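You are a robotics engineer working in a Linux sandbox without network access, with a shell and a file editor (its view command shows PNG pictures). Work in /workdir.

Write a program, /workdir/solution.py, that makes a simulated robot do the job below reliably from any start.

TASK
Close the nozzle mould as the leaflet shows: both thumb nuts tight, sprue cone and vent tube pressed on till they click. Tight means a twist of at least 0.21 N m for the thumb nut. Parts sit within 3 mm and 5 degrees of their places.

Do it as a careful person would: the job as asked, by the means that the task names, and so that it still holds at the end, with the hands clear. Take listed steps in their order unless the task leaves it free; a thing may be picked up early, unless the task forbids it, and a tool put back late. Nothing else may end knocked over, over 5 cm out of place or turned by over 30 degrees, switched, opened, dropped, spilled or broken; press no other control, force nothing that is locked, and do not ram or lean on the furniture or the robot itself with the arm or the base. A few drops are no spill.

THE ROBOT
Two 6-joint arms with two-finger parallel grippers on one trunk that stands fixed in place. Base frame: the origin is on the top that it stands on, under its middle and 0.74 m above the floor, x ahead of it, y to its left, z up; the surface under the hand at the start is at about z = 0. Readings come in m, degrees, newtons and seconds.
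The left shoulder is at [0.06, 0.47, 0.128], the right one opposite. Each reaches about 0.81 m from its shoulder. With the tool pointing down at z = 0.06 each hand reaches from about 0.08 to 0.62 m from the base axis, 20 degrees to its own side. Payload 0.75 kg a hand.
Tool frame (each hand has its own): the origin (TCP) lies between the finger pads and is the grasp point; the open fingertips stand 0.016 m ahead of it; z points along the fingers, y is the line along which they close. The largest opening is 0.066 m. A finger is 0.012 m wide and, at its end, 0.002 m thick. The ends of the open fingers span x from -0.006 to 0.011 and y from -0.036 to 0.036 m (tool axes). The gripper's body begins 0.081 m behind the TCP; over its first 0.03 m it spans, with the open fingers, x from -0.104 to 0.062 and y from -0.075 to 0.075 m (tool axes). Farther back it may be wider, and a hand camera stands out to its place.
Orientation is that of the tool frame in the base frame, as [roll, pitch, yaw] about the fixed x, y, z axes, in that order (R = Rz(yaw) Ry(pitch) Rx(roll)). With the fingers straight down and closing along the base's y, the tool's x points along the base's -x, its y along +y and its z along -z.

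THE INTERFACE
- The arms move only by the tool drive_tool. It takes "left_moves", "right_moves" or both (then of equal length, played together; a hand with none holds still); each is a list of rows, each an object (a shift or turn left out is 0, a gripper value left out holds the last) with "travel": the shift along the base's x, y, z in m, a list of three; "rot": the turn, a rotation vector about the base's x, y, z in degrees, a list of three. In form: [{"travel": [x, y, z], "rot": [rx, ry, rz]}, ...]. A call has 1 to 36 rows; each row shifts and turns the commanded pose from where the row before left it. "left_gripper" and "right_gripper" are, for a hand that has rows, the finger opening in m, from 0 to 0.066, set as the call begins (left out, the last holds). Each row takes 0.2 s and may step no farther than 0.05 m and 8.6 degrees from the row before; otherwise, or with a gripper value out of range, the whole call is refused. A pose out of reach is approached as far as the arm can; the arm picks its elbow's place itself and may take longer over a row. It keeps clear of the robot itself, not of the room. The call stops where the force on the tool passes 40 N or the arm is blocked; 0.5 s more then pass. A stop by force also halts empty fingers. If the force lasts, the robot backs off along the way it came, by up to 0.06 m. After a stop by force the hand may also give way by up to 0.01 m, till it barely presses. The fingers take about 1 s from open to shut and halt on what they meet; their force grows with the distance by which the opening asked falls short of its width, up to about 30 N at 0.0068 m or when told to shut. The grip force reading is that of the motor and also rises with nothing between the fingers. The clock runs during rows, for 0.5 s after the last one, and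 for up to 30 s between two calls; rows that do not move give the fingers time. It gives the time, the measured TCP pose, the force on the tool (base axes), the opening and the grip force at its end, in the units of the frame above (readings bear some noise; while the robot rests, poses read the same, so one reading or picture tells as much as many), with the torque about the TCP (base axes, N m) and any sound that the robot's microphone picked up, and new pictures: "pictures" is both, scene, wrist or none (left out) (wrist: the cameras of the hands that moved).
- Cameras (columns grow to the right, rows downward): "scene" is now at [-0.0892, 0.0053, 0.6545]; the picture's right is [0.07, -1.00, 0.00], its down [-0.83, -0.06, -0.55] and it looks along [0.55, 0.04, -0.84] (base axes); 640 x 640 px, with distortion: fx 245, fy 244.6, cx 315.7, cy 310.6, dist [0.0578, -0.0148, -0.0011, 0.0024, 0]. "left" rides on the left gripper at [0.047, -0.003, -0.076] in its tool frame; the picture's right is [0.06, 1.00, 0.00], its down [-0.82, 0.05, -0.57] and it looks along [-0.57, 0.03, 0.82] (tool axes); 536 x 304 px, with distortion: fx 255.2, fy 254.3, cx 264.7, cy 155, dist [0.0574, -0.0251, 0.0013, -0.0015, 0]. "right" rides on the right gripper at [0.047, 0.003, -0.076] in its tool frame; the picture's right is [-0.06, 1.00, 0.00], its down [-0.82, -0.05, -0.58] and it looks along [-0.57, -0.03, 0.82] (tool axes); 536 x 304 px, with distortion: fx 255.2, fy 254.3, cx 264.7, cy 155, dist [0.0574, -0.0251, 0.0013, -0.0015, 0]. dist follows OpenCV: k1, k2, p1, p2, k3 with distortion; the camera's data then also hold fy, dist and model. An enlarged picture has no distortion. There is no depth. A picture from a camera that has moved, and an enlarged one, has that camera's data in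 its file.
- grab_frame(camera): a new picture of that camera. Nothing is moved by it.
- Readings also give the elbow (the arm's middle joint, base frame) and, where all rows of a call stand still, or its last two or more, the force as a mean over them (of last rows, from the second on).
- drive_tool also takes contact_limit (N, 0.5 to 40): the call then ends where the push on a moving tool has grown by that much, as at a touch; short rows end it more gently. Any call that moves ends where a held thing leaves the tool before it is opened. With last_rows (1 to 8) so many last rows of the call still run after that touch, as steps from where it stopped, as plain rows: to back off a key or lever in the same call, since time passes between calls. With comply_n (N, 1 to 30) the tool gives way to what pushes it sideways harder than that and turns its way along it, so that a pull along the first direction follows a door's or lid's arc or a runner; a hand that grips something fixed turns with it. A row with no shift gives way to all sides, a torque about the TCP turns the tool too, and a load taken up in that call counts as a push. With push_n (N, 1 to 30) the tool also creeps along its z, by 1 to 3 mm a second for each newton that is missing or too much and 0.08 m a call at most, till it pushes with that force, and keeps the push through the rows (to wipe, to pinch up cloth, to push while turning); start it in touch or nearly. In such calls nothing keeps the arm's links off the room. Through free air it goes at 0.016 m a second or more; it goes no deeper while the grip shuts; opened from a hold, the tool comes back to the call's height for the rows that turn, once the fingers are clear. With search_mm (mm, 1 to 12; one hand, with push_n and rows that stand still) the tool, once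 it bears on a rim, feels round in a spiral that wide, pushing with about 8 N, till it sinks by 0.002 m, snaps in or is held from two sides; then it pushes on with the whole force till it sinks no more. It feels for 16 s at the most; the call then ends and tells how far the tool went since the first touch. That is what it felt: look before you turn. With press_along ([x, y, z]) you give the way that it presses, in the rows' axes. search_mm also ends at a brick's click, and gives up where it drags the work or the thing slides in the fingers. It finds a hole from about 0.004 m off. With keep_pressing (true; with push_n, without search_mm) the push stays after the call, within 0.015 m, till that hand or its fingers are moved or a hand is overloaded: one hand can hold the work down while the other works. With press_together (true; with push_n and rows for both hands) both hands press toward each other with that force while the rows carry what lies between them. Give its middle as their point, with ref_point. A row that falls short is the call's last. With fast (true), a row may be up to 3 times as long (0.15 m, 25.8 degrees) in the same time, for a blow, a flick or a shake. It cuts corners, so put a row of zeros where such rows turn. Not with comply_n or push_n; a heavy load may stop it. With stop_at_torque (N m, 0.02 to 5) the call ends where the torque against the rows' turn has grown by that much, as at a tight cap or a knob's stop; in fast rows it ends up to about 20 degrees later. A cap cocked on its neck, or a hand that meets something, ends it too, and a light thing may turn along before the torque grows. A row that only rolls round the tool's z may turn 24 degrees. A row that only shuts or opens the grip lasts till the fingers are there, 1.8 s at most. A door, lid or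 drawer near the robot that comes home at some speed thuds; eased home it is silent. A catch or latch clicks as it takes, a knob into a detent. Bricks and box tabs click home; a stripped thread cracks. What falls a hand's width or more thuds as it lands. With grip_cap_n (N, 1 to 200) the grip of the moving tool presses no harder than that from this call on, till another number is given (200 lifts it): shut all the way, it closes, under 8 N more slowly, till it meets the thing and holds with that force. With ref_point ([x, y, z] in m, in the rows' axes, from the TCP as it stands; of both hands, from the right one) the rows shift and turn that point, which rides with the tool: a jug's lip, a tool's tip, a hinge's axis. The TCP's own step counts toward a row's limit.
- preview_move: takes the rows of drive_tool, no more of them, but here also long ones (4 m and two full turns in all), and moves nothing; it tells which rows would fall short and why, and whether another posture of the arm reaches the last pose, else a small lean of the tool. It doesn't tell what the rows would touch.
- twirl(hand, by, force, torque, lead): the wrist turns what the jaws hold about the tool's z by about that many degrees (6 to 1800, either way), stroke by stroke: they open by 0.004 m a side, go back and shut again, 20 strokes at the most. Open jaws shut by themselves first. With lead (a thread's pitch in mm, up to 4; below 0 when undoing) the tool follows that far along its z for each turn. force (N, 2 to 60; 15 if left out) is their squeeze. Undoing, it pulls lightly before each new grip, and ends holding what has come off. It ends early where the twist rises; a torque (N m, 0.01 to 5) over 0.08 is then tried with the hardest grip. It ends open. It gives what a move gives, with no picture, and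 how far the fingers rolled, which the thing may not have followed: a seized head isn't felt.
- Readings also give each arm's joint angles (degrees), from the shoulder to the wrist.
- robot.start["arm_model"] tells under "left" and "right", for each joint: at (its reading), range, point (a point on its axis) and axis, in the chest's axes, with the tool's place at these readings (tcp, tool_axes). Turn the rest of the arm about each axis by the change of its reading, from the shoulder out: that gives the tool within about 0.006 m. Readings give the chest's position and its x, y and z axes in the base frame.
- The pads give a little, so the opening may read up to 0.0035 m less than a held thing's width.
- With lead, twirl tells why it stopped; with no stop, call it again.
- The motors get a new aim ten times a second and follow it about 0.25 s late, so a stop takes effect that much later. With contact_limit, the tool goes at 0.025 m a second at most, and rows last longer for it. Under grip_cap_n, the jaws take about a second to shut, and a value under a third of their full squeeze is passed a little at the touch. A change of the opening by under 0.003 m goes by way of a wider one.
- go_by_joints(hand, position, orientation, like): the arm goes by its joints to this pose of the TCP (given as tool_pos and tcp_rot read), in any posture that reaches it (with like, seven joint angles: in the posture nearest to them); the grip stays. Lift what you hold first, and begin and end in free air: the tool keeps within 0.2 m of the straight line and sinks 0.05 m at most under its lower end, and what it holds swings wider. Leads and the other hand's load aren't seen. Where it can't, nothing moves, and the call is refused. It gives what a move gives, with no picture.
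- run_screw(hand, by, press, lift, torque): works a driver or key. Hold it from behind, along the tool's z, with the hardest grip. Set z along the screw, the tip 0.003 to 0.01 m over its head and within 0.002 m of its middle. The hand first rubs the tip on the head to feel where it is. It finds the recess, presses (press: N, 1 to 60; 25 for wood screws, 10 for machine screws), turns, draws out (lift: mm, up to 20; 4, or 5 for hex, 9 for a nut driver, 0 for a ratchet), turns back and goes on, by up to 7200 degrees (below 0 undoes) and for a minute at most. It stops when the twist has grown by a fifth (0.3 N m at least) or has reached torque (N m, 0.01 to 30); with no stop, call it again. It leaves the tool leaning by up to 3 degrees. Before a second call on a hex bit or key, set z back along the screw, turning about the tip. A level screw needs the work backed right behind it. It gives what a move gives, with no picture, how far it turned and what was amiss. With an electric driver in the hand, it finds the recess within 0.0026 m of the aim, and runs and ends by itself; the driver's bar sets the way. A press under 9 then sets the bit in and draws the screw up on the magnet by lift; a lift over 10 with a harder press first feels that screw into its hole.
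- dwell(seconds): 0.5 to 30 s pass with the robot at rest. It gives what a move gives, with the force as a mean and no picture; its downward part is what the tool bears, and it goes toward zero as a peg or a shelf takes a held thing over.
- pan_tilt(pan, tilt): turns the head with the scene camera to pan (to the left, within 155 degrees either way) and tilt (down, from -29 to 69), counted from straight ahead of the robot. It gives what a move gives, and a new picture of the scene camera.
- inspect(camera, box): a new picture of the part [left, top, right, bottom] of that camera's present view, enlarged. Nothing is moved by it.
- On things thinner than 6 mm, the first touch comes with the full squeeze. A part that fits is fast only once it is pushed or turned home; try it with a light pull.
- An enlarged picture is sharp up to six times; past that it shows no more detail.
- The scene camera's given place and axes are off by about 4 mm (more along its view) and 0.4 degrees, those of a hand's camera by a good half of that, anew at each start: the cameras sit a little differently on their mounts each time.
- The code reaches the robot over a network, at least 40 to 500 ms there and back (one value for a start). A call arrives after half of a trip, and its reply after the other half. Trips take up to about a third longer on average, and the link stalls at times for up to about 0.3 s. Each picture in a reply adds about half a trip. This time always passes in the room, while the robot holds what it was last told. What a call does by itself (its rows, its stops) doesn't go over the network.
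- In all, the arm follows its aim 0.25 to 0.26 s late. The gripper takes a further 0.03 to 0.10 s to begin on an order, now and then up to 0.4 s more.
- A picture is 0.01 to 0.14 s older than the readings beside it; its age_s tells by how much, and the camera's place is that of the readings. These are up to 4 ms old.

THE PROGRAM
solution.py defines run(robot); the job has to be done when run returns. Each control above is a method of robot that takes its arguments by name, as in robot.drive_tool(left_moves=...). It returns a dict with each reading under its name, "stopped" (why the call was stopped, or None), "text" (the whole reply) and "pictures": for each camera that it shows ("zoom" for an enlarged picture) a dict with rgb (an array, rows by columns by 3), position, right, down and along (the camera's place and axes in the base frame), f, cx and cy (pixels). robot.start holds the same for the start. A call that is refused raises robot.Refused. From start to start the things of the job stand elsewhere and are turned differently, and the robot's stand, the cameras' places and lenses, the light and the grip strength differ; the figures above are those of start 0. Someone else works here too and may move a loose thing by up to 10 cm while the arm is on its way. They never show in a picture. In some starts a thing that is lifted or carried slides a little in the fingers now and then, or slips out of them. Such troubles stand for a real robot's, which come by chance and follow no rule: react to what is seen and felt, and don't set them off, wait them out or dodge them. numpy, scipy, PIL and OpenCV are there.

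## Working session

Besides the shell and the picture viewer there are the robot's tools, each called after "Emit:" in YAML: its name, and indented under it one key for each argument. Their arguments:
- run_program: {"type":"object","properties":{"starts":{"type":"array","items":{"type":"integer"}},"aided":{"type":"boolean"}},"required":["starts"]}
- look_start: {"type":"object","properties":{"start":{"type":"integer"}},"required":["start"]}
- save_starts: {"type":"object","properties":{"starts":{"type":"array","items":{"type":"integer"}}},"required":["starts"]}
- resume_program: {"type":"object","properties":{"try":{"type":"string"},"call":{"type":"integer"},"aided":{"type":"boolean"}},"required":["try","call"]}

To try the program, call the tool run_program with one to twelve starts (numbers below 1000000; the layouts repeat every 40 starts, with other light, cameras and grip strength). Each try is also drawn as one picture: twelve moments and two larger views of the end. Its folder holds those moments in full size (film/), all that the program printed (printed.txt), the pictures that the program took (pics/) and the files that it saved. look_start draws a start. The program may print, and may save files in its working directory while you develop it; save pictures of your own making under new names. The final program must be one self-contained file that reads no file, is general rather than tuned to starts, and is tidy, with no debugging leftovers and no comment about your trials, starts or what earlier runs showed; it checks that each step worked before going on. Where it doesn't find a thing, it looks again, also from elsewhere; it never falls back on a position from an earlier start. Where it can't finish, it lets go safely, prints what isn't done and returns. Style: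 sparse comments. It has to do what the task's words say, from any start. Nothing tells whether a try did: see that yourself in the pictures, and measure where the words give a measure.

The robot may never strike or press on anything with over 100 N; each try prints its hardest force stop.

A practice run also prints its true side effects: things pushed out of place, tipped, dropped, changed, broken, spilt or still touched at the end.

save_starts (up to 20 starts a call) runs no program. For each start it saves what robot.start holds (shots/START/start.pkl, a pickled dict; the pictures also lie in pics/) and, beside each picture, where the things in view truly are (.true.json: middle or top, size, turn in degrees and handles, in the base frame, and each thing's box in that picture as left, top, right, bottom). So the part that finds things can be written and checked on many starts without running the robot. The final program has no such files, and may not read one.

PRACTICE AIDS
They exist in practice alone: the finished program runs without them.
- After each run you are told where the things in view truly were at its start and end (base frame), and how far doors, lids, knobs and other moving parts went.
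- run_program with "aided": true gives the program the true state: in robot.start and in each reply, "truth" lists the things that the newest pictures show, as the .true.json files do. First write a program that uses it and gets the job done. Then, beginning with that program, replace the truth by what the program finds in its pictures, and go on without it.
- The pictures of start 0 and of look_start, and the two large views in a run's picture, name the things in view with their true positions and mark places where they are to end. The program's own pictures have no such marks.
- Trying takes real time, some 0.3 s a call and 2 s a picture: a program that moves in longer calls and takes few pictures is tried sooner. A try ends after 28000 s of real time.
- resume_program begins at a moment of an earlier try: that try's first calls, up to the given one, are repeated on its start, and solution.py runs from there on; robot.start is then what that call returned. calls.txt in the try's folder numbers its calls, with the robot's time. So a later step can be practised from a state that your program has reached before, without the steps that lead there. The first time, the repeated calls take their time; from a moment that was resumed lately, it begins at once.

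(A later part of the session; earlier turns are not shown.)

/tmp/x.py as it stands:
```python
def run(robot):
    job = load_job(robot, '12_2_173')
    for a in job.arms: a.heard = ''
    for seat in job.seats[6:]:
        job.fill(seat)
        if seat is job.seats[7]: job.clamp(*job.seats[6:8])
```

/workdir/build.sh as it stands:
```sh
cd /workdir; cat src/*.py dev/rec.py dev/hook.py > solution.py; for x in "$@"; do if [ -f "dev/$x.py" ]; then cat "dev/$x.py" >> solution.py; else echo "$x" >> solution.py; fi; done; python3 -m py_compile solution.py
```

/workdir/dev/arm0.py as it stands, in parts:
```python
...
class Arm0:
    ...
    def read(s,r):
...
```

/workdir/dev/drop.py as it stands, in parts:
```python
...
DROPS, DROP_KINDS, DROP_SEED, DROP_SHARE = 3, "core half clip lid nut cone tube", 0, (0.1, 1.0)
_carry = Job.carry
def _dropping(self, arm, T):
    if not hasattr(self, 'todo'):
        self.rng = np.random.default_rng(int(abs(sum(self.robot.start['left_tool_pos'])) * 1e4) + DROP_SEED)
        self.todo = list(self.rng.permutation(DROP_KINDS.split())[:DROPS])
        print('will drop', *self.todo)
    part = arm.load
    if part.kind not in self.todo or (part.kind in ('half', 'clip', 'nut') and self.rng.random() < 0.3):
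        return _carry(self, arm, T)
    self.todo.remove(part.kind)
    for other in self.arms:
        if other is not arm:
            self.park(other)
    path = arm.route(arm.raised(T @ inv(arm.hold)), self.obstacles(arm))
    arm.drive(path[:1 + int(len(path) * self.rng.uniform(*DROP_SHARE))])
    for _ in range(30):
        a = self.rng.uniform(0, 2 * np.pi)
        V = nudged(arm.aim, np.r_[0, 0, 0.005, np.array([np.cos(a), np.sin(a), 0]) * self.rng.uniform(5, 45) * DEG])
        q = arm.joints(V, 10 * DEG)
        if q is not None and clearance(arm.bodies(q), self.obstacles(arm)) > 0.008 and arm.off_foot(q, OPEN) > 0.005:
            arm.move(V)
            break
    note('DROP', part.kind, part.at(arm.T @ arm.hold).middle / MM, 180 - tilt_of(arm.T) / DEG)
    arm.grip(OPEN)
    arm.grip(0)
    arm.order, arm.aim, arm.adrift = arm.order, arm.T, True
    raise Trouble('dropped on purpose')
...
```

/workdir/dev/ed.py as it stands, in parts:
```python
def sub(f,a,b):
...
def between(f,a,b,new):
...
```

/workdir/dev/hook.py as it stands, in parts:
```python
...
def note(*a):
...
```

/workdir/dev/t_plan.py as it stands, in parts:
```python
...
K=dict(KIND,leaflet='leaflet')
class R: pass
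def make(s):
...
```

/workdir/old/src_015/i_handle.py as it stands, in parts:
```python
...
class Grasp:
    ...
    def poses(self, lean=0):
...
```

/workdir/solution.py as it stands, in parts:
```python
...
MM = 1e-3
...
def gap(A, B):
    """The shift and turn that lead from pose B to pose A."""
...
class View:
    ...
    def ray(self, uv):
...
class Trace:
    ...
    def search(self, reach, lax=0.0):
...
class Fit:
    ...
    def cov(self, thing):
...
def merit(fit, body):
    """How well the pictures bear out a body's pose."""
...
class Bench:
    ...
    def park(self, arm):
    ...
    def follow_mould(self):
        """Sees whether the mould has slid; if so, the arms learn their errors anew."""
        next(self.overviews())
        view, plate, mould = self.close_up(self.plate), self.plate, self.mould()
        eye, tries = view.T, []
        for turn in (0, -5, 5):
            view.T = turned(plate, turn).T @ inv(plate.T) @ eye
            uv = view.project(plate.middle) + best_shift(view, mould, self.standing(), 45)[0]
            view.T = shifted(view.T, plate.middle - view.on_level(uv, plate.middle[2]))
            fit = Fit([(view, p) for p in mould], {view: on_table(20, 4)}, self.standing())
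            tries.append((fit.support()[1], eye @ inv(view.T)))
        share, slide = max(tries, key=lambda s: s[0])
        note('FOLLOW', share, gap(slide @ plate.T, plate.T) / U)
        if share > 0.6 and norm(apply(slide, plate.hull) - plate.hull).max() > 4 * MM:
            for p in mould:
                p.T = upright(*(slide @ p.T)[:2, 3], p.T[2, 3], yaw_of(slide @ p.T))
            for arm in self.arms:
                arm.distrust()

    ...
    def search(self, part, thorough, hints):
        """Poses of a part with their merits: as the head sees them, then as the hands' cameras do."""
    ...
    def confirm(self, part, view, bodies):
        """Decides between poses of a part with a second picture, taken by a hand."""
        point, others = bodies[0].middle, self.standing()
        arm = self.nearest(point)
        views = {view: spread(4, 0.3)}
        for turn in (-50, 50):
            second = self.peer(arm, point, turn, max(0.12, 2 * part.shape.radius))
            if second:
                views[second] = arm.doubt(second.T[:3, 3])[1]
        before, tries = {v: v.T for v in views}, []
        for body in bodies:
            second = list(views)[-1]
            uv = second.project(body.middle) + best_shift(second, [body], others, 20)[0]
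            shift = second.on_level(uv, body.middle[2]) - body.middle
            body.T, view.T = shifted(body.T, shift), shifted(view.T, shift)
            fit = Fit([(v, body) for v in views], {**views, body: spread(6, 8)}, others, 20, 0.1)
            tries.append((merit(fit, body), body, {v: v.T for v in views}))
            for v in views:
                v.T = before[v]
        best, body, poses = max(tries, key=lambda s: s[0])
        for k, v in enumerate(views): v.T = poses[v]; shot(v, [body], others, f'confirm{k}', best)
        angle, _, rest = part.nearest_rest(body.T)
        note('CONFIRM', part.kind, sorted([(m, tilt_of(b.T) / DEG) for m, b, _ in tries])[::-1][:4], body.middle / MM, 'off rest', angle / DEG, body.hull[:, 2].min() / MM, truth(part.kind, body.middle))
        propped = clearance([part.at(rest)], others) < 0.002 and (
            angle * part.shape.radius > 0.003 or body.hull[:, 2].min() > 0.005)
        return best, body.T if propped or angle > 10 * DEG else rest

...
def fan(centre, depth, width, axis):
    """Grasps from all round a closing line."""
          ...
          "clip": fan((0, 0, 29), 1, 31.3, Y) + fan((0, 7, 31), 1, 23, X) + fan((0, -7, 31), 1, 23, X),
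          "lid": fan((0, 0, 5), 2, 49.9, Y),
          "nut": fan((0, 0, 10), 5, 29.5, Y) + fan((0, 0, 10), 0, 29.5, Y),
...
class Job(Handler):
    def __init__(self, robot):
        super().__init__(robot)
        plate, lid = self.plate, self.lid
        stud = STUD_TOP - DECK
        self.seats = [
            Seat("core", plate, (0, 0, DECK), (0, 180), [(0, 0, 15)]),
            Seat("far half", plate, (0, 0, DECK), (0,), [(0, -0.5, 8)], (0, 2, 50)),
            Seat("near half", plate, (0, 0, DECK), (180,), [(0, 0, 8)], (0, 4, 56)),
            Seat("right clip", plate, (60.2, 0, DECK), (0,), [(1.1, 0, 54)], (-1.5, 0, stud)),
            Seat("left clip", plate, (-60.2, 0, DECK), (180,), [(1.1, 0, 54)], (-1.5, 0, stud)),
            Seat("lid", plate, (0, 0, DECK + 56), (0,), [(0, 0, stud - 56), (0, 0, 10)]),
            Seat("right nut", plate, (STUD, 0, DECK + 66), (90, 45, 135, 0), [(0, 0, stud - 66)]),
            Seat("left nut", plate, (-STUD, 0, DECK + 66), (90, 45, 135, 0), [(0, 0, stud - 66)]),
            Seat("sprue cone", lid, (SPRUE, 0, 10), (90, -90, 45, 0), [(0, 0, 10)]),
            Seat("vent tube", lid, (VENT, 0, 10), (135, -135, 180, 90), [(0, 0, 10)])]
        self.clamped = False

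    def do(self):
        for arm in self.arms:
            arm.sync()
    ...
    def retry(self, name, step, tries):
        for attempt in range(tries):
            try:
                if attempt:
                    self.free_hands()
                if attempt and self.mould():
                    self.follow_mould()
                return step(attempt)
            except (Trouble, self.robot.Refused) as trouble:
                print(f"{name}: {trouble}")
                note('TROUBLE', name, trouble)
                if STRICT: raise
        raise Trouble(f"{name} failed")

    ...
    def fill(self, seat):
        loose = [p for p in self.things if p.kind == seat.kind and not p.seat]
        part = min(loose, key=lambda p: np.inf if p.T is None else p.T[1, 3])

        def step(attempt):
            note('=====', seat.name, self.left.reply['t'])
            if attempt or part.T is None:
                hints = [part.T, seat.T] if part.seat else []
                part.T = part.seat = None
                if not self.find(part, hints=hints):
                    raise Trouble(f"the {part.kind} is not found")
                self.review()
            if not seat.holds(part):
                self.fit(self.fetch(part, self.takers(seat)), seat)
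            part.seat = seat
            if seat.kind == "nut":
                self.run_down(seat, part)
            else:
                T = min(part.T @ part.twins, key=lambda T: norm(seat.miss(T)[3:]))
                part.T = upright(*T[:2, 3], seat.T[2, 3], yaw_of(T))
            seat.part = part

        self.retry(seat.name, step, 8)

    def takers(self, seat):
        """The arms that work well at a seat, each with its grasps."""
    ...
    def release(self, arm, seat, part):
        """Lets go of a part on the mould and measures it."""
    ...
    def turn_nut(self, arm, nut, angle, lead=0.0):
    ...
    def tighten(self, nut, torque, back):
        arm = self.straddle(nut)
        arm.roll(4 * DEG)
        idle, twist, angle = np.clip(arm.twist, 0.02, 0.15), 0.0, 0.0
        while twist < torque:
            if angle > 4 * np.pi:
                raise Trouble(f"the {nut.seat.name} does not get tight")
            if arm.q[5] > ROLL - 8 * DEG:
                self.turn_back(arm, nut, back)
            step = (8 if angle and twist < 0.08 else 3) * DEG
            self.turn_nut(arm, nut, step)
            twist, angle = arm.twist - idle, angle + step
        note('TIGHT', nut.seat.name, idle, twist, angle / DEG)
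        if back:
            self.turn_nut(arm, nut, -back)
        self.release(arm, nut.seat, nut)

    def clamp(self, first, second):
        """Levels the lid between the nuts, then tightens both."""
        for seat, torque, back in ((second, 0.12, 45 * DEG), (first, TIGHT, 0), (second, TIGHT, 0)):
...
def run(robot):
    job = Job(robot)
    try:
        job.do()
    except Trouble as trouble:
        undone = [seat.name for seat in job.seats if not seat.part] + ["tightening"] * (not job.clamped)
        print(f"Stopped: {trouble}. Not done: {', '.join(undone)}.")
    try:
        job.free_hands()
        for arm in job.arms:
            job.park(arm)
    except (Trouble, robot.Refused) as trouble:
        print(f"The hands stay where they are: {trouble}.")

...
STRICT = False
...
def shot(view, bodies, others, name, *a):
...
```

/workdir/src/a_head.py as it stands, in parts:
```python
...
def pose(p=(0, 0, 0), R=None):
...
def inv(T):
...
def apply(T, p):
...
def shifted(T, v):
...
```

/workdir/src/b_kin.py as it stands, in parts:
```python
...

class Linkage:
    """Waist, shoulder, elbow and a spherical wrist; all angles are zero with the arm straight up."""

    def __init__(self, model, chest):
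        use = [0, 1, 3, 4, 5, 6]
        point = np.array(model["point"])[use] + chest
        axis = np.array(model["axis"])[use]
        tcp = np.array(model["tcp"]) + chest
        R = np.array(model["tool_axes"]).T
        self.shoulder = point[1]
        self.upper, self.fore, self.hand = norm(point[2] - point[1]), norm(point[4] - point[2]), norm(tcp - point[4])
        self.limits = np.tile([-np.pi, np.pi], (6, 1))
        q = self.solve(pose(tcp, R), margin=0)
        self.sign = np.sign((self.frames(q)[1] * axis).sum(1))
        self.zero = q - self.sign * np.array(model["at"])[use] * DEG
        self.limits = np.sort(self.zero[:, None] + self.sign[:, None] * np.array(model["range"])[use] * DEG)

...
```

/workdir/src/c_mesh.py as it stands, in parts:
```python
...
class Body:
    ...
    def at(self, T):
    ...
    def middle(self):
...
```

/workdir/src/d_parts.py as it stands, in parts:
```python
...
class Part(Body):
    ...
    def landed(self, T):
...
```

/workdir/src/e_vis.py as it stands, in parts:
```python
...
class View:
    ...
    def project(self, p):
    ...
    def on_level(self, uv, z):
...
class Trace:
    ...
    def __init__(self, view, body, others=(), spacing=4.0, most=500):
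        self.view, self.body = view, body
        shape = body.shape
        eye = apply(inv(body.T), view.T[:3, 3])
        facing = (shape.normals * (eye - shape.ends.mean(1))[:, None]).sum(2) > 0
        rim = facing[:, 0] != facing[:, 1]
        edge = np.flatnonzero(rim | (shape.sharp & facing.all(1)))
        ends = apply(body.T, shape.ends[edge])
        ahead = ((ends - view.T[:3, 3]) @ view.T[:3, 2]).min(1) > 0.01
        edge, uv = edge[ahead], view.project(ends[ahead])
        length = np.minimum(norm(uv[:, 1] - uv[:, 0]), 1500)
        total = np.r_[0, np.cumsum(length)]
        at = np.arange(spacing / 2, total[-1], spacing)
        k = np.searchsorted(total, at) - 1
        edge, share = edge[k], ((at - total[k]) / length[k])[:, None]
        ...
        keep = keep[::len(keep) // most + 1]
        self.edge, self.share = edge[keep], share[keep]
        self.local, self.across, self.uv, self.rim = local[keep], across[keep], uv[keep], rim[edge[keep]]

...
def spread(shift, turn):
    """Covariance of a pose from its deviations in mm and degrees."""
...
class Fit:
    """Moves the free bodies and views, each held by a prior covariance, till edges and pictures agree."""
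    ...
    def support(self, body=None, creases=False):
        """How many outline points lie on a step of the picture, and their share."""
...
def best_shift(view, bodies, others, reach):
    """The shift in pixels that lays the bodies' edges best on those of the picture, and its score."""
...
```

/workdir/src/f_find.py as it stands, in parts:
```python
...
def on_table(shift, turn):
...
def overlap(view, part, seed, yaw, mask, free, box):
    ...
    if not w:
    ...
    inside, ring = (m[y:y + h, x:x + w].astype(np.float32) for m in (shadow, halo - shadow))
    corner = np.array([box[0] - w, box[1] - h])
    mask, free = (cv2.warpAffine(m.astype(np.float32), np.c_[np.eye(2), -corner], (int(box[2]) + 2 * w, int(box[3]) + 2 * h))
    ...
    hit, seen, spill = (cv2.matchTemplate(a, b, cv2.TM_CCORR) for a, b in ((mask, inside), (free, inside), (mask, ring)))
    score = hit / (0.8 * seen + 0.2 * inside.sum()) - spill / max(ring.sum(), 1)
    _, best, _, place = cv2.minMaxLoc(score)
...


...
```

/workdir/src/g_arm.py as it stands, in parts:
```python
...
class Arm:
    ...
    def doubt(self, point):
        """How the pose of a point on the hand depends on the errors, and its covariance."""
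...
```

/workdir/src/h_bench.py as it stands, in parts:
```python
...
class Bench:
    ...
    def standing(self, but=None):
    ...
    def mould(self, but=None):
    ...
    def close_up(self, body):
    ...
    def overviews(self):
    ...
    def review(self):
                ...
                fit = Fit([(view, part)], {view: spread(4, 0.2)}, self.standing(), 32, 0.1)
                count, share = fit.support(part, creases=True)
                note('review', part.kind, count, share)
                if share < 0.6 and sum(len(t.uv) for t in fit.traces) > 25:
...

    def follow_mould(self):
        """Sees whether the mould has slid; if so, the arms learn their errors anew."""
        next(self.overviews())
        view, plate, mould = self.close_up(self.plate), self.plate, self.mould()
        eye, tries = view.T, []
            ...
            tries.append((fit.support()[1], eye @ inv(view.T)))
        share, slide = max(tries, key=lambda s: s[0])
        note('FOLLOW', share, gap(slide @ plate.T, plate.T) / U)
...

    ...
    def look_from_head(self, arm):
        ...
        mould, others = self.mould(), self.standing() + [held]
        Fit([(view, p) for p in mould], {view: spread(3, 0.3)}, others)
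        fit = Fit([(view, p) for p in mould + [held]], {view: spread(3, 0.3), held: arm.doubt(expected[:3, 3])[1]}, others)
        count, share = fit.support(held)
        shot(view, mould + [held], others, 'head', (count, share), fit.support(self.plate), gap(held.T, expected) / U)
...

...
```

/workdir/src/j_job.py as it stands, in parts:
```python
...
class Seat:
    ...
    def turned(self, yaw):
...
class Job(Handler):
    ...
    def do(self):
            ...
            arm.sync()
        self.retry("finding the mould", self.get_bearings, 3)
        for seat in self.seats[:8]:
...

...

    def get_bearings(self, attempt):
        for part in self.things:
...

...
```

Emit:
run_program:
  starts: [61,62,63]
  aided: true

```text
start 61: the program ran to its end; ended at 173 s after 73 calls; force stops 0; side effects: none; picture: runs/025_start61/film.png
truly, at the start (base frame, m): oval core middle [0.403, -0.111, 0.025], turned 137.0 degrees; mould half middle [0.433, 0.518, 0.028], turned -16.0 degrees; flange clip middle [0.345, -0.022, 0.022], turned -81.0 degrees; mould half middle [0.319, 0.355, 0.028], turned 71.0 degrees; flange clip middle [0.472, -0.046, 0.022], turned 86.0 degrees; mould lid middle [0.469, 0.162, 0.01], turned 86.0 degrees; thumb nut middle [0.175, -0.235, 0.008], turned -166.0 degrees; thumb nut middle [0.26, -0.066, 0.008], turned -32.0 degrees; sprue cone middle [0.195, -0.03, 0.019], turned 103.0 degrees; vent tube middle [0.29, 0.004, 0.02], turned 14.0 degrees; mould base plate middle [0.33, 0.15, 0.048], turned -90.0 degrees; leaflet middle [0.654, 0.159, 0.133], turned -87.0 degrees
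truly, at the end (base frame, m): oval core middle [0.403, -0.111, 0.025], turned 137.0 degrees; mould half middle [0.433, 0.518, 0.028], turned -16.0 degrees; flange clip middle [0.345, -0.022, 0.022], turned -81.0 degrees; mould half middle [0.319, 0.355, 0.028], turned 71.0 degrees; flange clip middle [0.472, -0.046, 0.022], turned 86.0 degrees; mould lid middle [0.074, 0.163, 0.01], turned 72.0 degrees; thumb nut middle [0.175, -0.235, 0.008], turned -166.0 degrees; thumb nut middle [0.26, -0.066, 0.008], turned -32.0 degrees; sprue cone middle [0.195, -0.03, 0.019], turned 103.0 degrees; vent tube middle [0.29, 0.004, 0.02], turned 14.0 degrees; mould base plate middle [0.33, 0.15, 0.048], turned -90.0 degrees; spoke cross middle [0.39, -0.895, 0.006], turned -45.0 degrees
40 left hold [ 1.1 -0.2 -2.3  0.6 -0.1 -0.2]
40 hold later [ 1.1 -0.2 -2.3  0.9 -0.  -0.2]
40 hold carried [ 1.1 -0.1 -2.2  0.6 -0.1 -0.2]
60 left hold [ 0.9 -0.2 -1.6  0.1 -0.2 -0.3]
60 hold later [ 1.1 -0.2 -2.2  0.2  0.1 -0.3]
60 hold carried [ 1.2 -0.3 -2.4  0.2  0.1 -0.3]
82 left hold [-0.7  0.5 -0.3 -0.  -0.4  0.2]
82 hold later [-0.7  0.8 -0.1 -0.  -0.6  0.3]
82 hold carried [-0.7  1.   0.3 -0.  -0.9  0.4]

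start 62: the program ran to its end; ended at 162 s after 76 calls; force stops 0; side effects: none; picture: runs/025_start62/film.png
truly, at the start (base frame, m): oval core middle [0.118, 0.051, 0.025], turned -140.0 degrees; mould half middle [0.121, 0.316, 0.028], turned 12.0 degrees; flange clip middle [0.391, -0.21, 0.022], turned 168.0 degrees; mould half middle [0.175, 0.186, 0.028], turned -67.0 degrees; flange clip middle [0.358, -0.27, 0.022], turned -163.0 degrees; mould lid middle [0.475, 0.217, 0.01], turned 86.0 degrees; thumb nut middle [0.451, -0.019, 0.008], turned 17.0 degrees; thumb nut middle [0.386, -0.16, 0.008], turned -99.0 degrees; sprue cone middle [0.227, -0.063, 0.019], turned -108.0 degrees; vent tube middle [0.182, -0.301, 0.02], turned -42.0 degrees; mould base plate middle [0.33, 0.05, 0.048], turned -90.0 degrees; leaflet middle [0.645, 0.06, 0.133], turned -90.0 degrees
truly, at the end (base frame, m): oval core middle [0.118, 0.051, 0.025], turned -140.0 degrees; mould half middle [0.121, 0.316, 0.028], turned 12.0 degrees; flange clip middle [0.391, -0.21, 0.022], turned 168.0 degrees; mould half middle [0.175, 0.186, 0.028], turned -67.0 degrees; flange clip middle [0.358, -0.27, 0.022], turned -163.0 degrees; mould lid middle [0.45, 0.379, 0.01], turned 86.0 degrees; thumb nut middle [0.451, -0.019, 0.008], turned 17.0 degrees; thumb nut middle [0.386, -0.16, 0.008], turned -99.0 degrees; sprue cone middle [0.227, -0.063, 0.019], turned -108.0 degrees; vent tube middle [0.182, -0.301, 0.02], turned -42.0 degrees; casting resin can middle [0.69, 0.6, 0.061], turned -70.0 degrees; mould base plate middle [0.33, 0.05, 0.048], turned -90.0 degrees; leaflet middle [0.645, 0.06, 0.133], turned -90.0 degrees
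40 left hold [-0.5 -0.2 -0.5 -0.   0.2 -0.3]
40 hold later [-0.5 -0.2 -0.5 -0.   0.2 -0.3]
40 hold carried [-0.6 -0.1 -0.4 -0.1  0.  -0.2]
60 left hold [-1.   0.1  1.4 -0.  -0.5 -0. ]
60 hold later [-0.8  0.1  0.5 -0.1 -0.1 -0. ]
60 hold carried [-0.6  0.1 -0.1 -0.1  0.2 -0. ]
82 left hold [-1.  -0.   1.6  0.1 -0.2 -0.1]
82 hold later [-1.  -0.1  2.   0.1 -0.5 -0.1]
82 hold carried [-0.9 -0.2  2.6  0.1 -1.  -0.2]

start 63: the program ran to its end; ended at 185 s after 73 calls; force stops 0; side effects: none; picture: runs/025_start63/film.png
truly, at the start (base frame, m): oval core middle [0.243, -0.213, 0.025], turned 74.0 degrees; mould half middle [0.123, 0.318, 0.028], turned -51.0 degrees; flange clip middle [0.107, -0.233, 0.022], turned -133.0 degrees; mould half middle [0.29, 0.39, 0.028], turned 74.0 degrees; flange clip middle [0.13, 0.16, 0.022], turned -163.0 degrees; mould lid middle [0.402, 0.389, 0.01], turned -86.0 degrees; thumb nut middle [0.465, -0.217, 0.008], turned -26.0 degrees; thumb nut middle [0.233, -0.002, 0.008], turned 162.0 degrees; sprue cone middle [0.418, 0.133, 0.019], turned 41.0 degrees; vent tube middle [0.418, -0.107, 0.02], turned -165.0 degrees; mould base plate middle [0.28, 0.15, 0.048], turned -90.0 degrees; leaflet middle [0.611, 0.115, 0.133], turned -88.0 degrees
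truly, at the end (base frame, m): oval core middle [0.243, -0.213, 0.025], turned 74.0 degrees; mould half middle [0.123, 0.318, 0.028], turned -51.0 degrees; flange clip middle [0.107, -0.233, 0.022], turned -133.0 degrees; mould half middle [0.29, 0.39, 0.028], turned 74.0 degrees; flange clip middle [0.13, 0.16, 0.022], turned -163.0 degrees; mould lid middle [0.481, 0.467, 0.01], turned -86.0 degrees; thumb nut middle [0.465, -0.217, 0.008], turned -26.0 degrees; thumb nut middle [0.233, -0.002, 0.008], turned 162.0 degrees; sprue cone middle [0.418, 0.133, 0.019], turned 41.0 degrees; vent tube middle [0.418, -0.107, 0.02], turned -165.0 degrees; leaflet middle [0.611, 0.115, 0.133], turned -88.0 degrees; mould base plate middle [0.28, 0.15, 0.048], turned -90.0 degrees; casting resin can middle [0.64, 0.7, 0.061], turned -70.0 degrees; spoke cross middle [0.34, -0.895, 0.006], turned -45.0 degrees
40 left hold [-0.8  0.2  0.6 -0.2 -0.4 -0. ]
40 hold later [-0.8  0.2  0.6 -0.3 -0.4 -0. ]
40 hold carried [-0.9  0.2  0.6 -0.4 -0.4  0. ]
60 left hold [-1.9  0.3 10.3 -0.3 -8.1  0.1]
60 hold later [-1.9  0.3 10.5 -0.4 -8.4  0.1]
60 hold carried [-2.2  0.3 11.5 -0.5 -9.2  0.1]
82 left hold [-0.9  0.3  0.3 -0.1 -0.2  0.2]
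82 hold later [-0.9  0.4  0.5 -0.1 -0.3  0.3]
82 hold carried [-0.9  0.4  0.7 -0.1 -0.5  0.2]
```

```bash
cd /workdir && cat dev/ed.py && python3 - <<'EOF'
exec(open('dev/ed.py').read())
sub('i', '''"lid": fan((0, 0, 5), 2, 49.9, Y),''', '''"lid": [grasp for x in (0, 45, -45, 80, -80) for grasp in fan((x, 0, 5), 2, 49.9, Y)],''')
sub('h', '''tries.append((merit(fit, body), body, {v: v.T for v in views}))''', '''tries.append((merit(fit, body), body))''')
sub('h', '''        best, body, poses = max(tries, key=lambda s: s[0])
        for k, v in enumerate(views): v.T = poses[v]; shot(v, [body], others, f'confirm{k}', best)
''', '''        best, body = max(tries, key=lambda s: s[0])
        for k, v in enumerate(views): shot(v, [body], others, f'confirm{k}', best)
''')
sub('j', '''            except (Trouble, self.robot.Refused) as trouble:
                print(f"{name}: {trouble}")''', '''            except self.setbacks as trouble:
                print(f"{name}: {trouble}")''')
sub('j', '''        self.clamped = False

''', '''        self.clamped = False
        self.setbacks = Trouble, robot.Refused, ValueError, cv2.error

''')
sub('j', '''        self.retry(seat.name, step, 8)
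''', '''        self.retry(seat.name, step, 8)
        print(f"{seat.name}: {'clicked on' if seat.snaps else 'in place'}")
''')
sub('j', '''            self.turn_nut(arm, nut, -back)
        self.release(arm, nut.seat, nut)
''', '''            self.turn_nut(arm, nut, -back)
        else:
            print(f"{nut.seat.name}: tight at {twist:.2f} N m")
        self.release(arm, nut.seat, nut)
''')
sub('j', '''    except (Trouble, robot.Refused) as trouble:
        print(f"The hands''', '''    except job.setbacks as trouble:
        print(f"The hands''')
EOF
cat > final.py <<'EOF'
"""Builds the tidy solution.py from src/ and checks it."""
import ast, glob, re, collections
lines = ''.join(open(f).read() for f in sorted(glob.glob('/workdir/src/*.py'))).split('\n')
debug = re.compile(r'\b(note|shot)\(|STRICT')
text = '\n'.join(l for l in lines if not debug.search(l))
open('/workdir/solution.py', 'w').write(text)
tree = ast.parse(text)
print(len(text.split('\n')), 'lines; long:', [(i + 1, len(l)) for i, l in enumerate(text.split('\n')) if len(l) > 120])
words = collections.Counter(re.findall(r'[A-Za-z_]\w*', text))
for n in ast.walk(tree):
    if isinstance(n, (ast.FunctionDef, ast.ClassDef)) and words[n.name] < 2: print('unused def', n.name)
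    if isinstance(n, ast.FunctionDef):
        names = [m for m in ast.walk(n) if isinstance(m, ast.Name)]
        loads = {m.id for m in names if isinstance(m.ctx, ast.Load)}
        stores = {m.id for m in names if isinstance(m.ctx, ast.Store)} | {a.arg for a in n.args.args}
        if u := stores - loads - {'_', 'self'}: print('unused in', n.name, u)
attrs = [m for m in ast.walk(tree) if isinstance(m, ast.Attribute)]
print('attributes never read', {m.attr for m in attrs if isinstance(m.ctx, ast.Store)} - {m.attr for m in attrs if isinstance(m.ctx, ast.Load)})
names = [m for m in ast.walk(tree) if isinstance(m, ast.Name)]
import builtins
known = {m.id for m in names if isinstance(m.ctx, ast.Store)} | set(dir(builtins)) | {n.name for n in ast.walk(tree) if isinstance(n, (ast.FunctionDef, ast.ClassDef, ast.ExceptHandler))} | {n.arg for n in ast.walk(tree) if isinstance(n, ast.arg)} | {(a.asname or a.name) for a in ast.walk(tree) if isinstance(a, ast.alias)}
print('undefined', {m.id for m in names} - known, 'globals unused', {m.id for m in names if isinstance(m.ctx, ast.Store)} - {m.id for m in names if isinstance(m.ctx, ast.Load)})
EOF
python3 final.py; sh build.sh; timeout 500 python3 dev/t_plan.py 2>&1 | cut -c1-170
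```

```text
def sub(f,a,b):
    f='/workdir/src/'+[x for x in __import__('os').listdir('/workdir/src') if x.startswith(f)][0]
    s=open(f).read(); assert s.count(a)>=1,(f,a); open(f,'w').write(s.replace(a,b,1))
def between(f,a,b,new):
    f='/workdir/src/'+[x for x in __import__('os').listdir('/workdir/src') if x.startswith(f)][0]
    s=open(f).read(); i=s.index(a); j=len(s) if b is None else s.index(b,i); open(f,'w').write(s[:i]+new+s[j:])
1881 lines; long: [(408, 125), (549, 125), (729, 125), (731, 121), (879, 121), (1326, 123)]
unused in review {'count'}
unused in get_bearings {'attempt'}
attributes never read {'share', 'edge'}
undefined set() globals unused {'_'}
Traceback (most recent call last):
  File "/workdir/dev/t_plan.py", line 27, in <module>
    J=make(s); t0=time.time(); out=[]
  File "/workdir/dev/t_plan.py", line 9, in make
    J=Job(r)
  File "/workdir/src/j_job.py", line 52, in __init__
    self.setbacks = Trouble, robot.Refused, ValueError, cv2.error
                             ^^^^^^^^^^^^^
AttributeError: 'R' object has no attribute 'Refused'
```

```bash
cd /workdir && sed -i 's/^class R: pass/class R: Refused=KeyError/' dev/t_plan.py dev/t_*.py && python3 final.py >/dev/null && for n in 408 549 729 731 879 1326; do sed -n ${n}p solution.py; done; grep -n "\.edge\b\|\.share\b" dev/*.py | cut -c1-120; timeout 500 python3 dev/t_plan.py 2>&1 | cut -c1-170
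```

```text
        return np.arccos(min(cosine, 1)), turns, self.landed(pose(apply(V, self.shape.middle), R) @ pose(-self.shape.middle))
        self.offset = steps[3:-3] + np.where(peak, (after - before) / np.maximum(4 * here - 2 * before - 2 * after, 1e-6), 0)
    mask, free = (cv2.warpAffine(m.astype(np.float32), np.c_[np.eye(2), -corner], (int(box[2]) + 2 * w, int(box[3]) + 2 * h))
    hit, seen, spill = (cv2.matchTemplate(a, b, cv2.TM_CCORR) for a, b in ((mask, inside), (free, inside), (mask, ring)))
        joints = self.link.zero + self.link.sign * np.array(reply[self.side + "_joint angles"])[[0, 1, 3, 4, 5, 6]] * DEG
        fit = Fit([(view, p) for p in mould + [held]], {view: spread(3, 0.3), held: arm.doubt(expected[:3, 3])[1]}, others)
dev/dimfit.py:17:                dl=D[:,t.edge,0]*(1-t.share)+D[:,t.edge,1]*t.share
dev/fingerfit.py:29:            P,G=t.pull(); dl=D[v.w][:,t.edge,0]*(1-t.share)+D[v.w][:,t.edge,1]*t.share
0 1 clip:R clip:r6/6> nut:R cone:r0/0> tube:r0/0>
1 1 core:r0/0> clip:R nut:R cone:r0/0> tube:r0/0>
2 1 clip:r0/0> tube:r0/0>
3 1 core:r0/0> half:l6/6> clip:l0/0>R clip:l0/0> nut:R nut:r0/0> cone:r0/0> tube:r0/0>
4 1 clip:r0/0> clip:r0/0> nut:r0/0> nut:r0/0> tube:r0/0>
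5 1 half:l12/12> clip:r0/0> nut:r0/0> cone:r0/0> tube:r0/0>
6 2 core:r0/0> clip:r0/0> nut:r0/0> nut:l6/6> tube:r0/0>
7 1 nut:r0/0> cone:r0/0> tube:r12/12>
8 1 core:r6/6> half:l0/0> clip:R clip:r0/0> nut:R nut:l12/12> cone:r0/0> tube:r0/0>
9 1 half:l0/0> clip:r0/0> clip:r0/0> nut:r0/0> nut:l18/18> cone:r0/0>
10 1 clip:r0/0> nut:r0/0> nut:r0/0> tube:l6/6>
11 1 core:r0/0> nut:r0/0> nut:r0/0> cone:r0/0> tube:r0/0>
12 1 core:r0/0> clip:r0/0> clip:r0/0> nut:r0/0> nut:l6/6> cone:r6/6>
13 1 clip:r0/0> nut:r0/0> cone:r6/6> tube:r0/0>
14 1 clip:r0/0> nut:r0/0> cone:r0/0>
15 1 half:l0/0> clip:R clip:r12/12> nut:R tube:r0/0>
16 2 core:r0/0> clip:r0/0> clip:r12/12> nut:r0/0> nut:l6/6>
17 1 core:r0/0> half:l0/0> clip:r0/0> nut:r0/0> nut:r12/12> tube:l6/6>
18 1 core:r0/0> half:l0/0> clip:r0/0> nut:r0/0> nut:r0/0> cone:r0/0>
19 1 clip:R clip:r0/0> nut:R nut:l12/12> cone:r0/0> tube:r0/0>
20 1 clip:r0/0> nut:r0/0> nut:r0/0> cone:r0/0> tube:r0/0>
21 1 core:r0/0> clip:r6/6> nut:r0/0>
22 1 clip:R clip:r0/0> nut:R nut:r6/6> tube:r0/0>
23 1 core:r0/0> clip:r0/0> nut:r0/0> tube:r0/0>
24 1 clip:r0/0> clip:r0/0> nut:r0/0> tube:r0/0>
25 1 core:r0/0> clip:r0/0> clip:r0/0> nut:r0/0> nut:r0/0> cone:r0/0> tube:r0/0>
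26 1 half:l18/18> clip:R clip:r0/0> nut:R nut:r0/0> cone:r0/0> tube:r0/0>
27 1 core:r0/0> clip:R nut:R nut:r0/0> cone:r0/0> tube:r0/0>
28 1 core:r0/0> clip:r0/0> clip:l12/12> nut:r0/0> nut:r24/24>
29 1 core:r0/0> clip:r0/0> clip:r0/0> nut:r0/0> nut:r12/12> cone:r0/0> tube:r0/0>
30 1 core:r0/0> clip:r6/6> cone:r0/0> tube:r0/0>
31 1 core:r0/0> clip:r0/0> clip:r0/0> nut:r0/0> cone:r0/0>
32 1 core:l12/12> clip:r0/0> nut:l6/6> cone:r0/0> tube:r0/0>
33 1 clip:r0/0> clip:r0/0> nut:r0/0> nut:r0/0> tube:l6/6>
34 1 core:l18/18> clip:r0/0> nut:r0/0> nut:l12/12> cone:r6/6>
35 1 clip:R clip:r0/0> nut:R cone:r0/0> tube:r0/0>
36 1 clip:r0/0> nut:r0/0> nut:l12/12>
37 1 half:l0/0> clip:r0/0> clip:r0/0> nut:r0/0> nut:r0/0>
38 1 clip:r0/0> clip:r0/0> nut:r0/0> cone:r6/6>
39 1 core:r0/0> clip:r0/0> clip:r0/0> cone:r0/0>
```

```bash
cd /workdir && python3 - <<'EOF'
exec(open('dev/ed.py').read())
sub('d', '''        return np.arccos(min(cosine, 1)), turns, self.landed(pose(apply(V, self.shape.middle), R) @ pose(-self.shape.middle))''',
'''        lying = self.landed(pose(apply(V, self.shape.middle), R) @ pose(-self.shape.middle))
        return np.arccos(min(cosine, 1)), turns, lying''')
sub('e', '''        self.offset = steps[3:-3] + np.where(peak, (after - before) / np.maximum(4 * here - 2 * before - 2 * after, 1e-6), 0)''',
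'''        bend = np.maximum(4 * here - 2 * before - 2 * after, 1e-6)
        self.offset = steps[3:-3] + np.where(peak, (after - before) / bend, 0)''')
sub('e', '''        self.edge, self.share = edge[keep], share[keep]
''', '')
between('f', '''    corner = np.array([box[0] - w, box[1] - h])''', '''    score = hit /''',
'''    corner, size = np.array([box[0] - w, box[1] - h]), (int(box[2]) + 2 * w, int(box[3]) + 2 * h)
    mask, free = (cv2.warpAffine(m.astype(np.float32), np.c_[np.eye(2), -corner], size) for m in (mask, free))
    hit, seen, spill = (cv2.matchTemplate(a, b, cv2.TM_CCORR)
                        for a, b in ((mask, inside), (free, inside), (mask, ring)))
''')
sub('b', '''class Linkage:''', '''JOINTS = [0, 1, 3, 4, 5, 6]  # the third of the seven readings belongs to no joint


class Linkage:''')
sub('b', '''        use = [0, 1, 3, 4, 5, 6]
''', '')
for _ in range(4): sub('b', '[use]', '[JOINTS]')
sub('g', '[[0, 1, 3, 4, 5, 6]]', '[JOINTS]')
sub('h', '''        Fit([(view, p) for p in mould], {view: spread(3, 0.3)}, others)
        fit = Fit([(view, p) for p in mould + [held]], {view: spread(3, 0.3), held: arm.doubt(expected[:3, 3])[1]}, others)
''', '''        free = {view: spread(3, 0.3)}
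        Fit([(view, p) for p in mould], free, others)
        fit = Fit([(view, p) for p in mould + [held]], {**free, held: arm.doubt(expected[:3, 3])[1]}, others)
''')
sub('h', '''                count, share = fit.support(part, creases=True)
                note('review', part.kind, count, share)''', '''                share = fit.support(part, creases=True)[1]
                note('review', part.kind, share)''')
sub('j', '''self.retry("finding the mould", self.get_bearings, 3)''', '''self.retry("finding the mould", lambda _: self.get_bearings(), 3)''')
sub('j', 'def get_bearings(self, attempt):', 'def get_bearings(self):')
between('h', '''        next(self.overviews())
        view, plate, mould''', '''        share, slide = max(tries''', '''        wide, plate, mould, tries = next(self.overviews()), self.plate, self.mould(), []

        def offset(view):
            uv = view.project(plate.middle) + best_shift(view, mould, mould, 45)[0]
            return view.on_level(uv, plate.middle[2]) - plate.middle

        for rough in (0, offset(wide)):
            guess = plate.at(shifted(plate.T, rough))
            view = self.close_up(guess)
            eye = view.T
            for turn in (0, -5, 5, -11, 11):
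                view.T = plate.T @ inv(turned(guess, turn).T) @ eye
                view.T = shifted(view.T, -offset(view))
                fit = Fit([(view, p) for p in mould], {view: on_table(20, 4)}, self.standing())
                tries.append((fit.support()[1], eye @ inv(view.T)))
            if max(share for share, _ in tries) > 0.75:
                break
''')
EOF
python3 final.py; cat dev/lib.py; grep -h FOLLOW runs/024_*/notes.txt | head -20
```

```text
1893 lines; long: []
attributes never read set()
undefined set() globals unused {'_'}
import glob,os,sys,json,pickle,time
for _f in sorted(glob.glob('/workdir/src/*.py'))+['/workdir/dev/rec.py','/workdir/dev/hook.py']:
    exec(compile(open(_f).read(),_f,'exec'))
np.set_printoptions(precision=4,suppress=True,linewidth=200)
def grid(ims,out,cols=3,scale=1,labels=None):
    h=max(i.shape[0] for i in ims);w=max(i.shape[1] for i in ims)
    rows=(len(ims)+cols-1)//cols
    W=np.zeros((rows*h,cols*w,3),np.uint8)
    for i,m in enumerate(ims):
        y,x=i//cols*h,i%cols*w
        W[y:y+m.shape[0],x:x+m.shape[1]]=m
        if labels: cv2.putText(W,str(labels[i]),(x+4,y+18),0,0.6,(255,255,0),1,cv2.LINE_AA)
    if scale!=1: W=cv2.resize(W,None,fx=scale,fy=scale,interpolation=cv2.INTER_AREA if scale<1 else cv2.INTER_CUBIC)
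    cv2.imwrite(out,W[:,:,::-1])
def rundir(n): return glob.glob(f'/workdir/runs/{int(n):03d}_*')[0]
def getlog(n): return load_log(rundir(n)+'/log.pkl')
def overlay(view,bodies,others=(),scale=2,crop=None,raw=None):
    im=cv2.resize((view.rgb if raw is None else raw).clip(0,255).astype(np.uint8),None,fx=scale,fy=scale,interpolation=cv2.INTER_CUBIC)
    for b in list(bodies)+list(view.screens):
        t=Trace(view,b,list(others)+list(bodies),spacing=4,most=3000)
        if len(t.uv)<1: continue
        t.search(3); m,w=t.match(1.0)
        for u,mm,ww in zip(t.uv,m,w):
            c=(0,160,255) if b in view.screens else (0,255,0) if abs(mm)<1 and ww>0.03 else (255,0,255)
            cv2.circle(im,tuple((((u+0.5)*scale-0.5)*16).round().astype(int).tolist()),14,c,-1,cv2.LINE_AA,4)
    return im
def true_pose(t,shape,dyaw=0):
    R=rot(Z*(t['yaw']+dyaw)*DEG)
    return pose(np.array(t['centre'])-R@shape.middle,R)
def rundirs(n): return sorted(glob.glob(f'/workdir/runs/{int(n):03d}_*'),key=lambda d:int(d.split('start')[-1]))
def getlog(n,s=None): return load_log((rundir(n) if s is None else f'/workdir/runs/{int(n):03d}_start{s}')+'/log.pkl')
def gam(x): return (255*(x/255)**0.6).astype(np.uint8)
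KIND={'mould base plate':'plate','mould half':'half','oval core':'core','flange clip':'clip','mould lid':'lid','thumb nut':'nut','sprue cone':'cone','vent tube':'tube'}
def euler(a):
    r,p,y=np.array(a)*DEG
    return rot(Z*y)@rot(Y*p)@rot(X*r)
def toolT(r,s): return pose(r[s+'_tool_pos'],euler(r[s+'_tcp_rot']))
for _f in ('/tmp/m.png','/tmp/m2.png'):
    if os.path.exists(_f): os.remove(_f)
def load_state(name):
    class Un(pickle.Unpickler):
        def find_class(self, module, n):
            return globals()[n] if module == 'solmod' else super().find_class(module, n)
    return Un(open(f'/workdir/states/{name}.pkl', 'rb')).load()
71 FOLLOW 0.77 [0.14 -0.08 0.09 0.00 -0.01 0.22]
140 FOLLOW 0.87 [0.54 0.15 -0.19 -0.00 0.02 0.14]
56 FOLLOW 0.68 [-0.10 -0.12 0.16 0.01 -0.02 0.55]
40 FOLLOW 0.57 [1.6 -1.1 0.01 0.00 -0.00 0.09]
81 FOLLOW 0.69 [-0.01 0.13 0.16 0.01 -0.02 -0.35]
252 FOLLOW 0.70 [-0.24 -0.14 0.23 0.02 -0.02 0.05]
```

```bash
cd /workdir && python3 - <<'EOF'
exec(open('dev/ed.py').read())
sub('h', '{view: on_table(20, 4)}', '{view: spread([20, 20, 4], [0.02, 0.02, 4])}')
sub('h', '''        note('FOLLOW',''', '''        ray = plate.middle - eye[:3, 3]
        slide = shifted(slide, -ray * slide[2, 3] / ray[2])
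        note('FOLLOW', len(tries),''')
EOF
cat > dev/exp6.py <<'EOF'

_fill = Job.fill
def _testing(self, seat):
    if seat.name in ('core', 'lid', 'sprue cone'):
        rng = np.random.default_rng(int(abs(sum(self.robot.start['left_tool_pos'])) * 1e4) + len(seat.name))
        keep = {p: p.T for p in self.mould()}; covs = [(a.cov, a.tuned) for a in self.arms]
        for a in self.arms: self.park(a)
        covs = [(a.cov.copy(), a.tuned) for a in self.arms]
        a = rng.uniform(0, 7); d = rng.uniform(0.02, 0.1) * np.array([np.cos(a), np.sin(a), 0]); turn = rng.uniform(-12, 12)
        S = shifted(turned(self.plate, turn).T, d) @ inv(self.plate.T)
        for p in keep: p.T = S @ p.T
        self.follow_mould()
        note('FOLLOWTEST', seat.name, d / MM, turn, 'left over', gap(self.plate.T, keep[self.plate]) / U)
        for p in keep: p.T = keep[p]
        for arm, (c, t) in zip(self.arms, covs): arm.cov, arm.tuned = c, t
    _fill(self, seat)
Job.fill = _testing
_print = print
def print(*a):
    if not ('in place' in a[0] or 'clicked on' in a[0]): _print(*[str(x)[:110] for x in a])
EOF
sed -i "s/self.todo = list(self.rng.permutation(DROP_KINDS.split())\[:DROPS\])/self.todo = list(self.rng.permutation(DROP_KINDS.split())[:DROPS]) + DROP_ALSO.split()/; s/^_carry = Job.carry/DROP_ALSO = ''\n_carry = Job.carry/" dev/drop.py
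sh build.sh drop exp6 "DROPS=1" "DROP_KINDS='core half clip nut cone tube'" "DROP_ALSO='lid'" "DROP_SEED=5"; tail -5 solution.py
```

```text
    if not ('in place' in a[0] or 'clicked on' in a[0]): _print(*[str(x)[:110] for x in a])
DROPS=1
DROP_KINDS='core half clip nut cone tube'
DROP_ALSO='lid'
DROP_SEED=5
```

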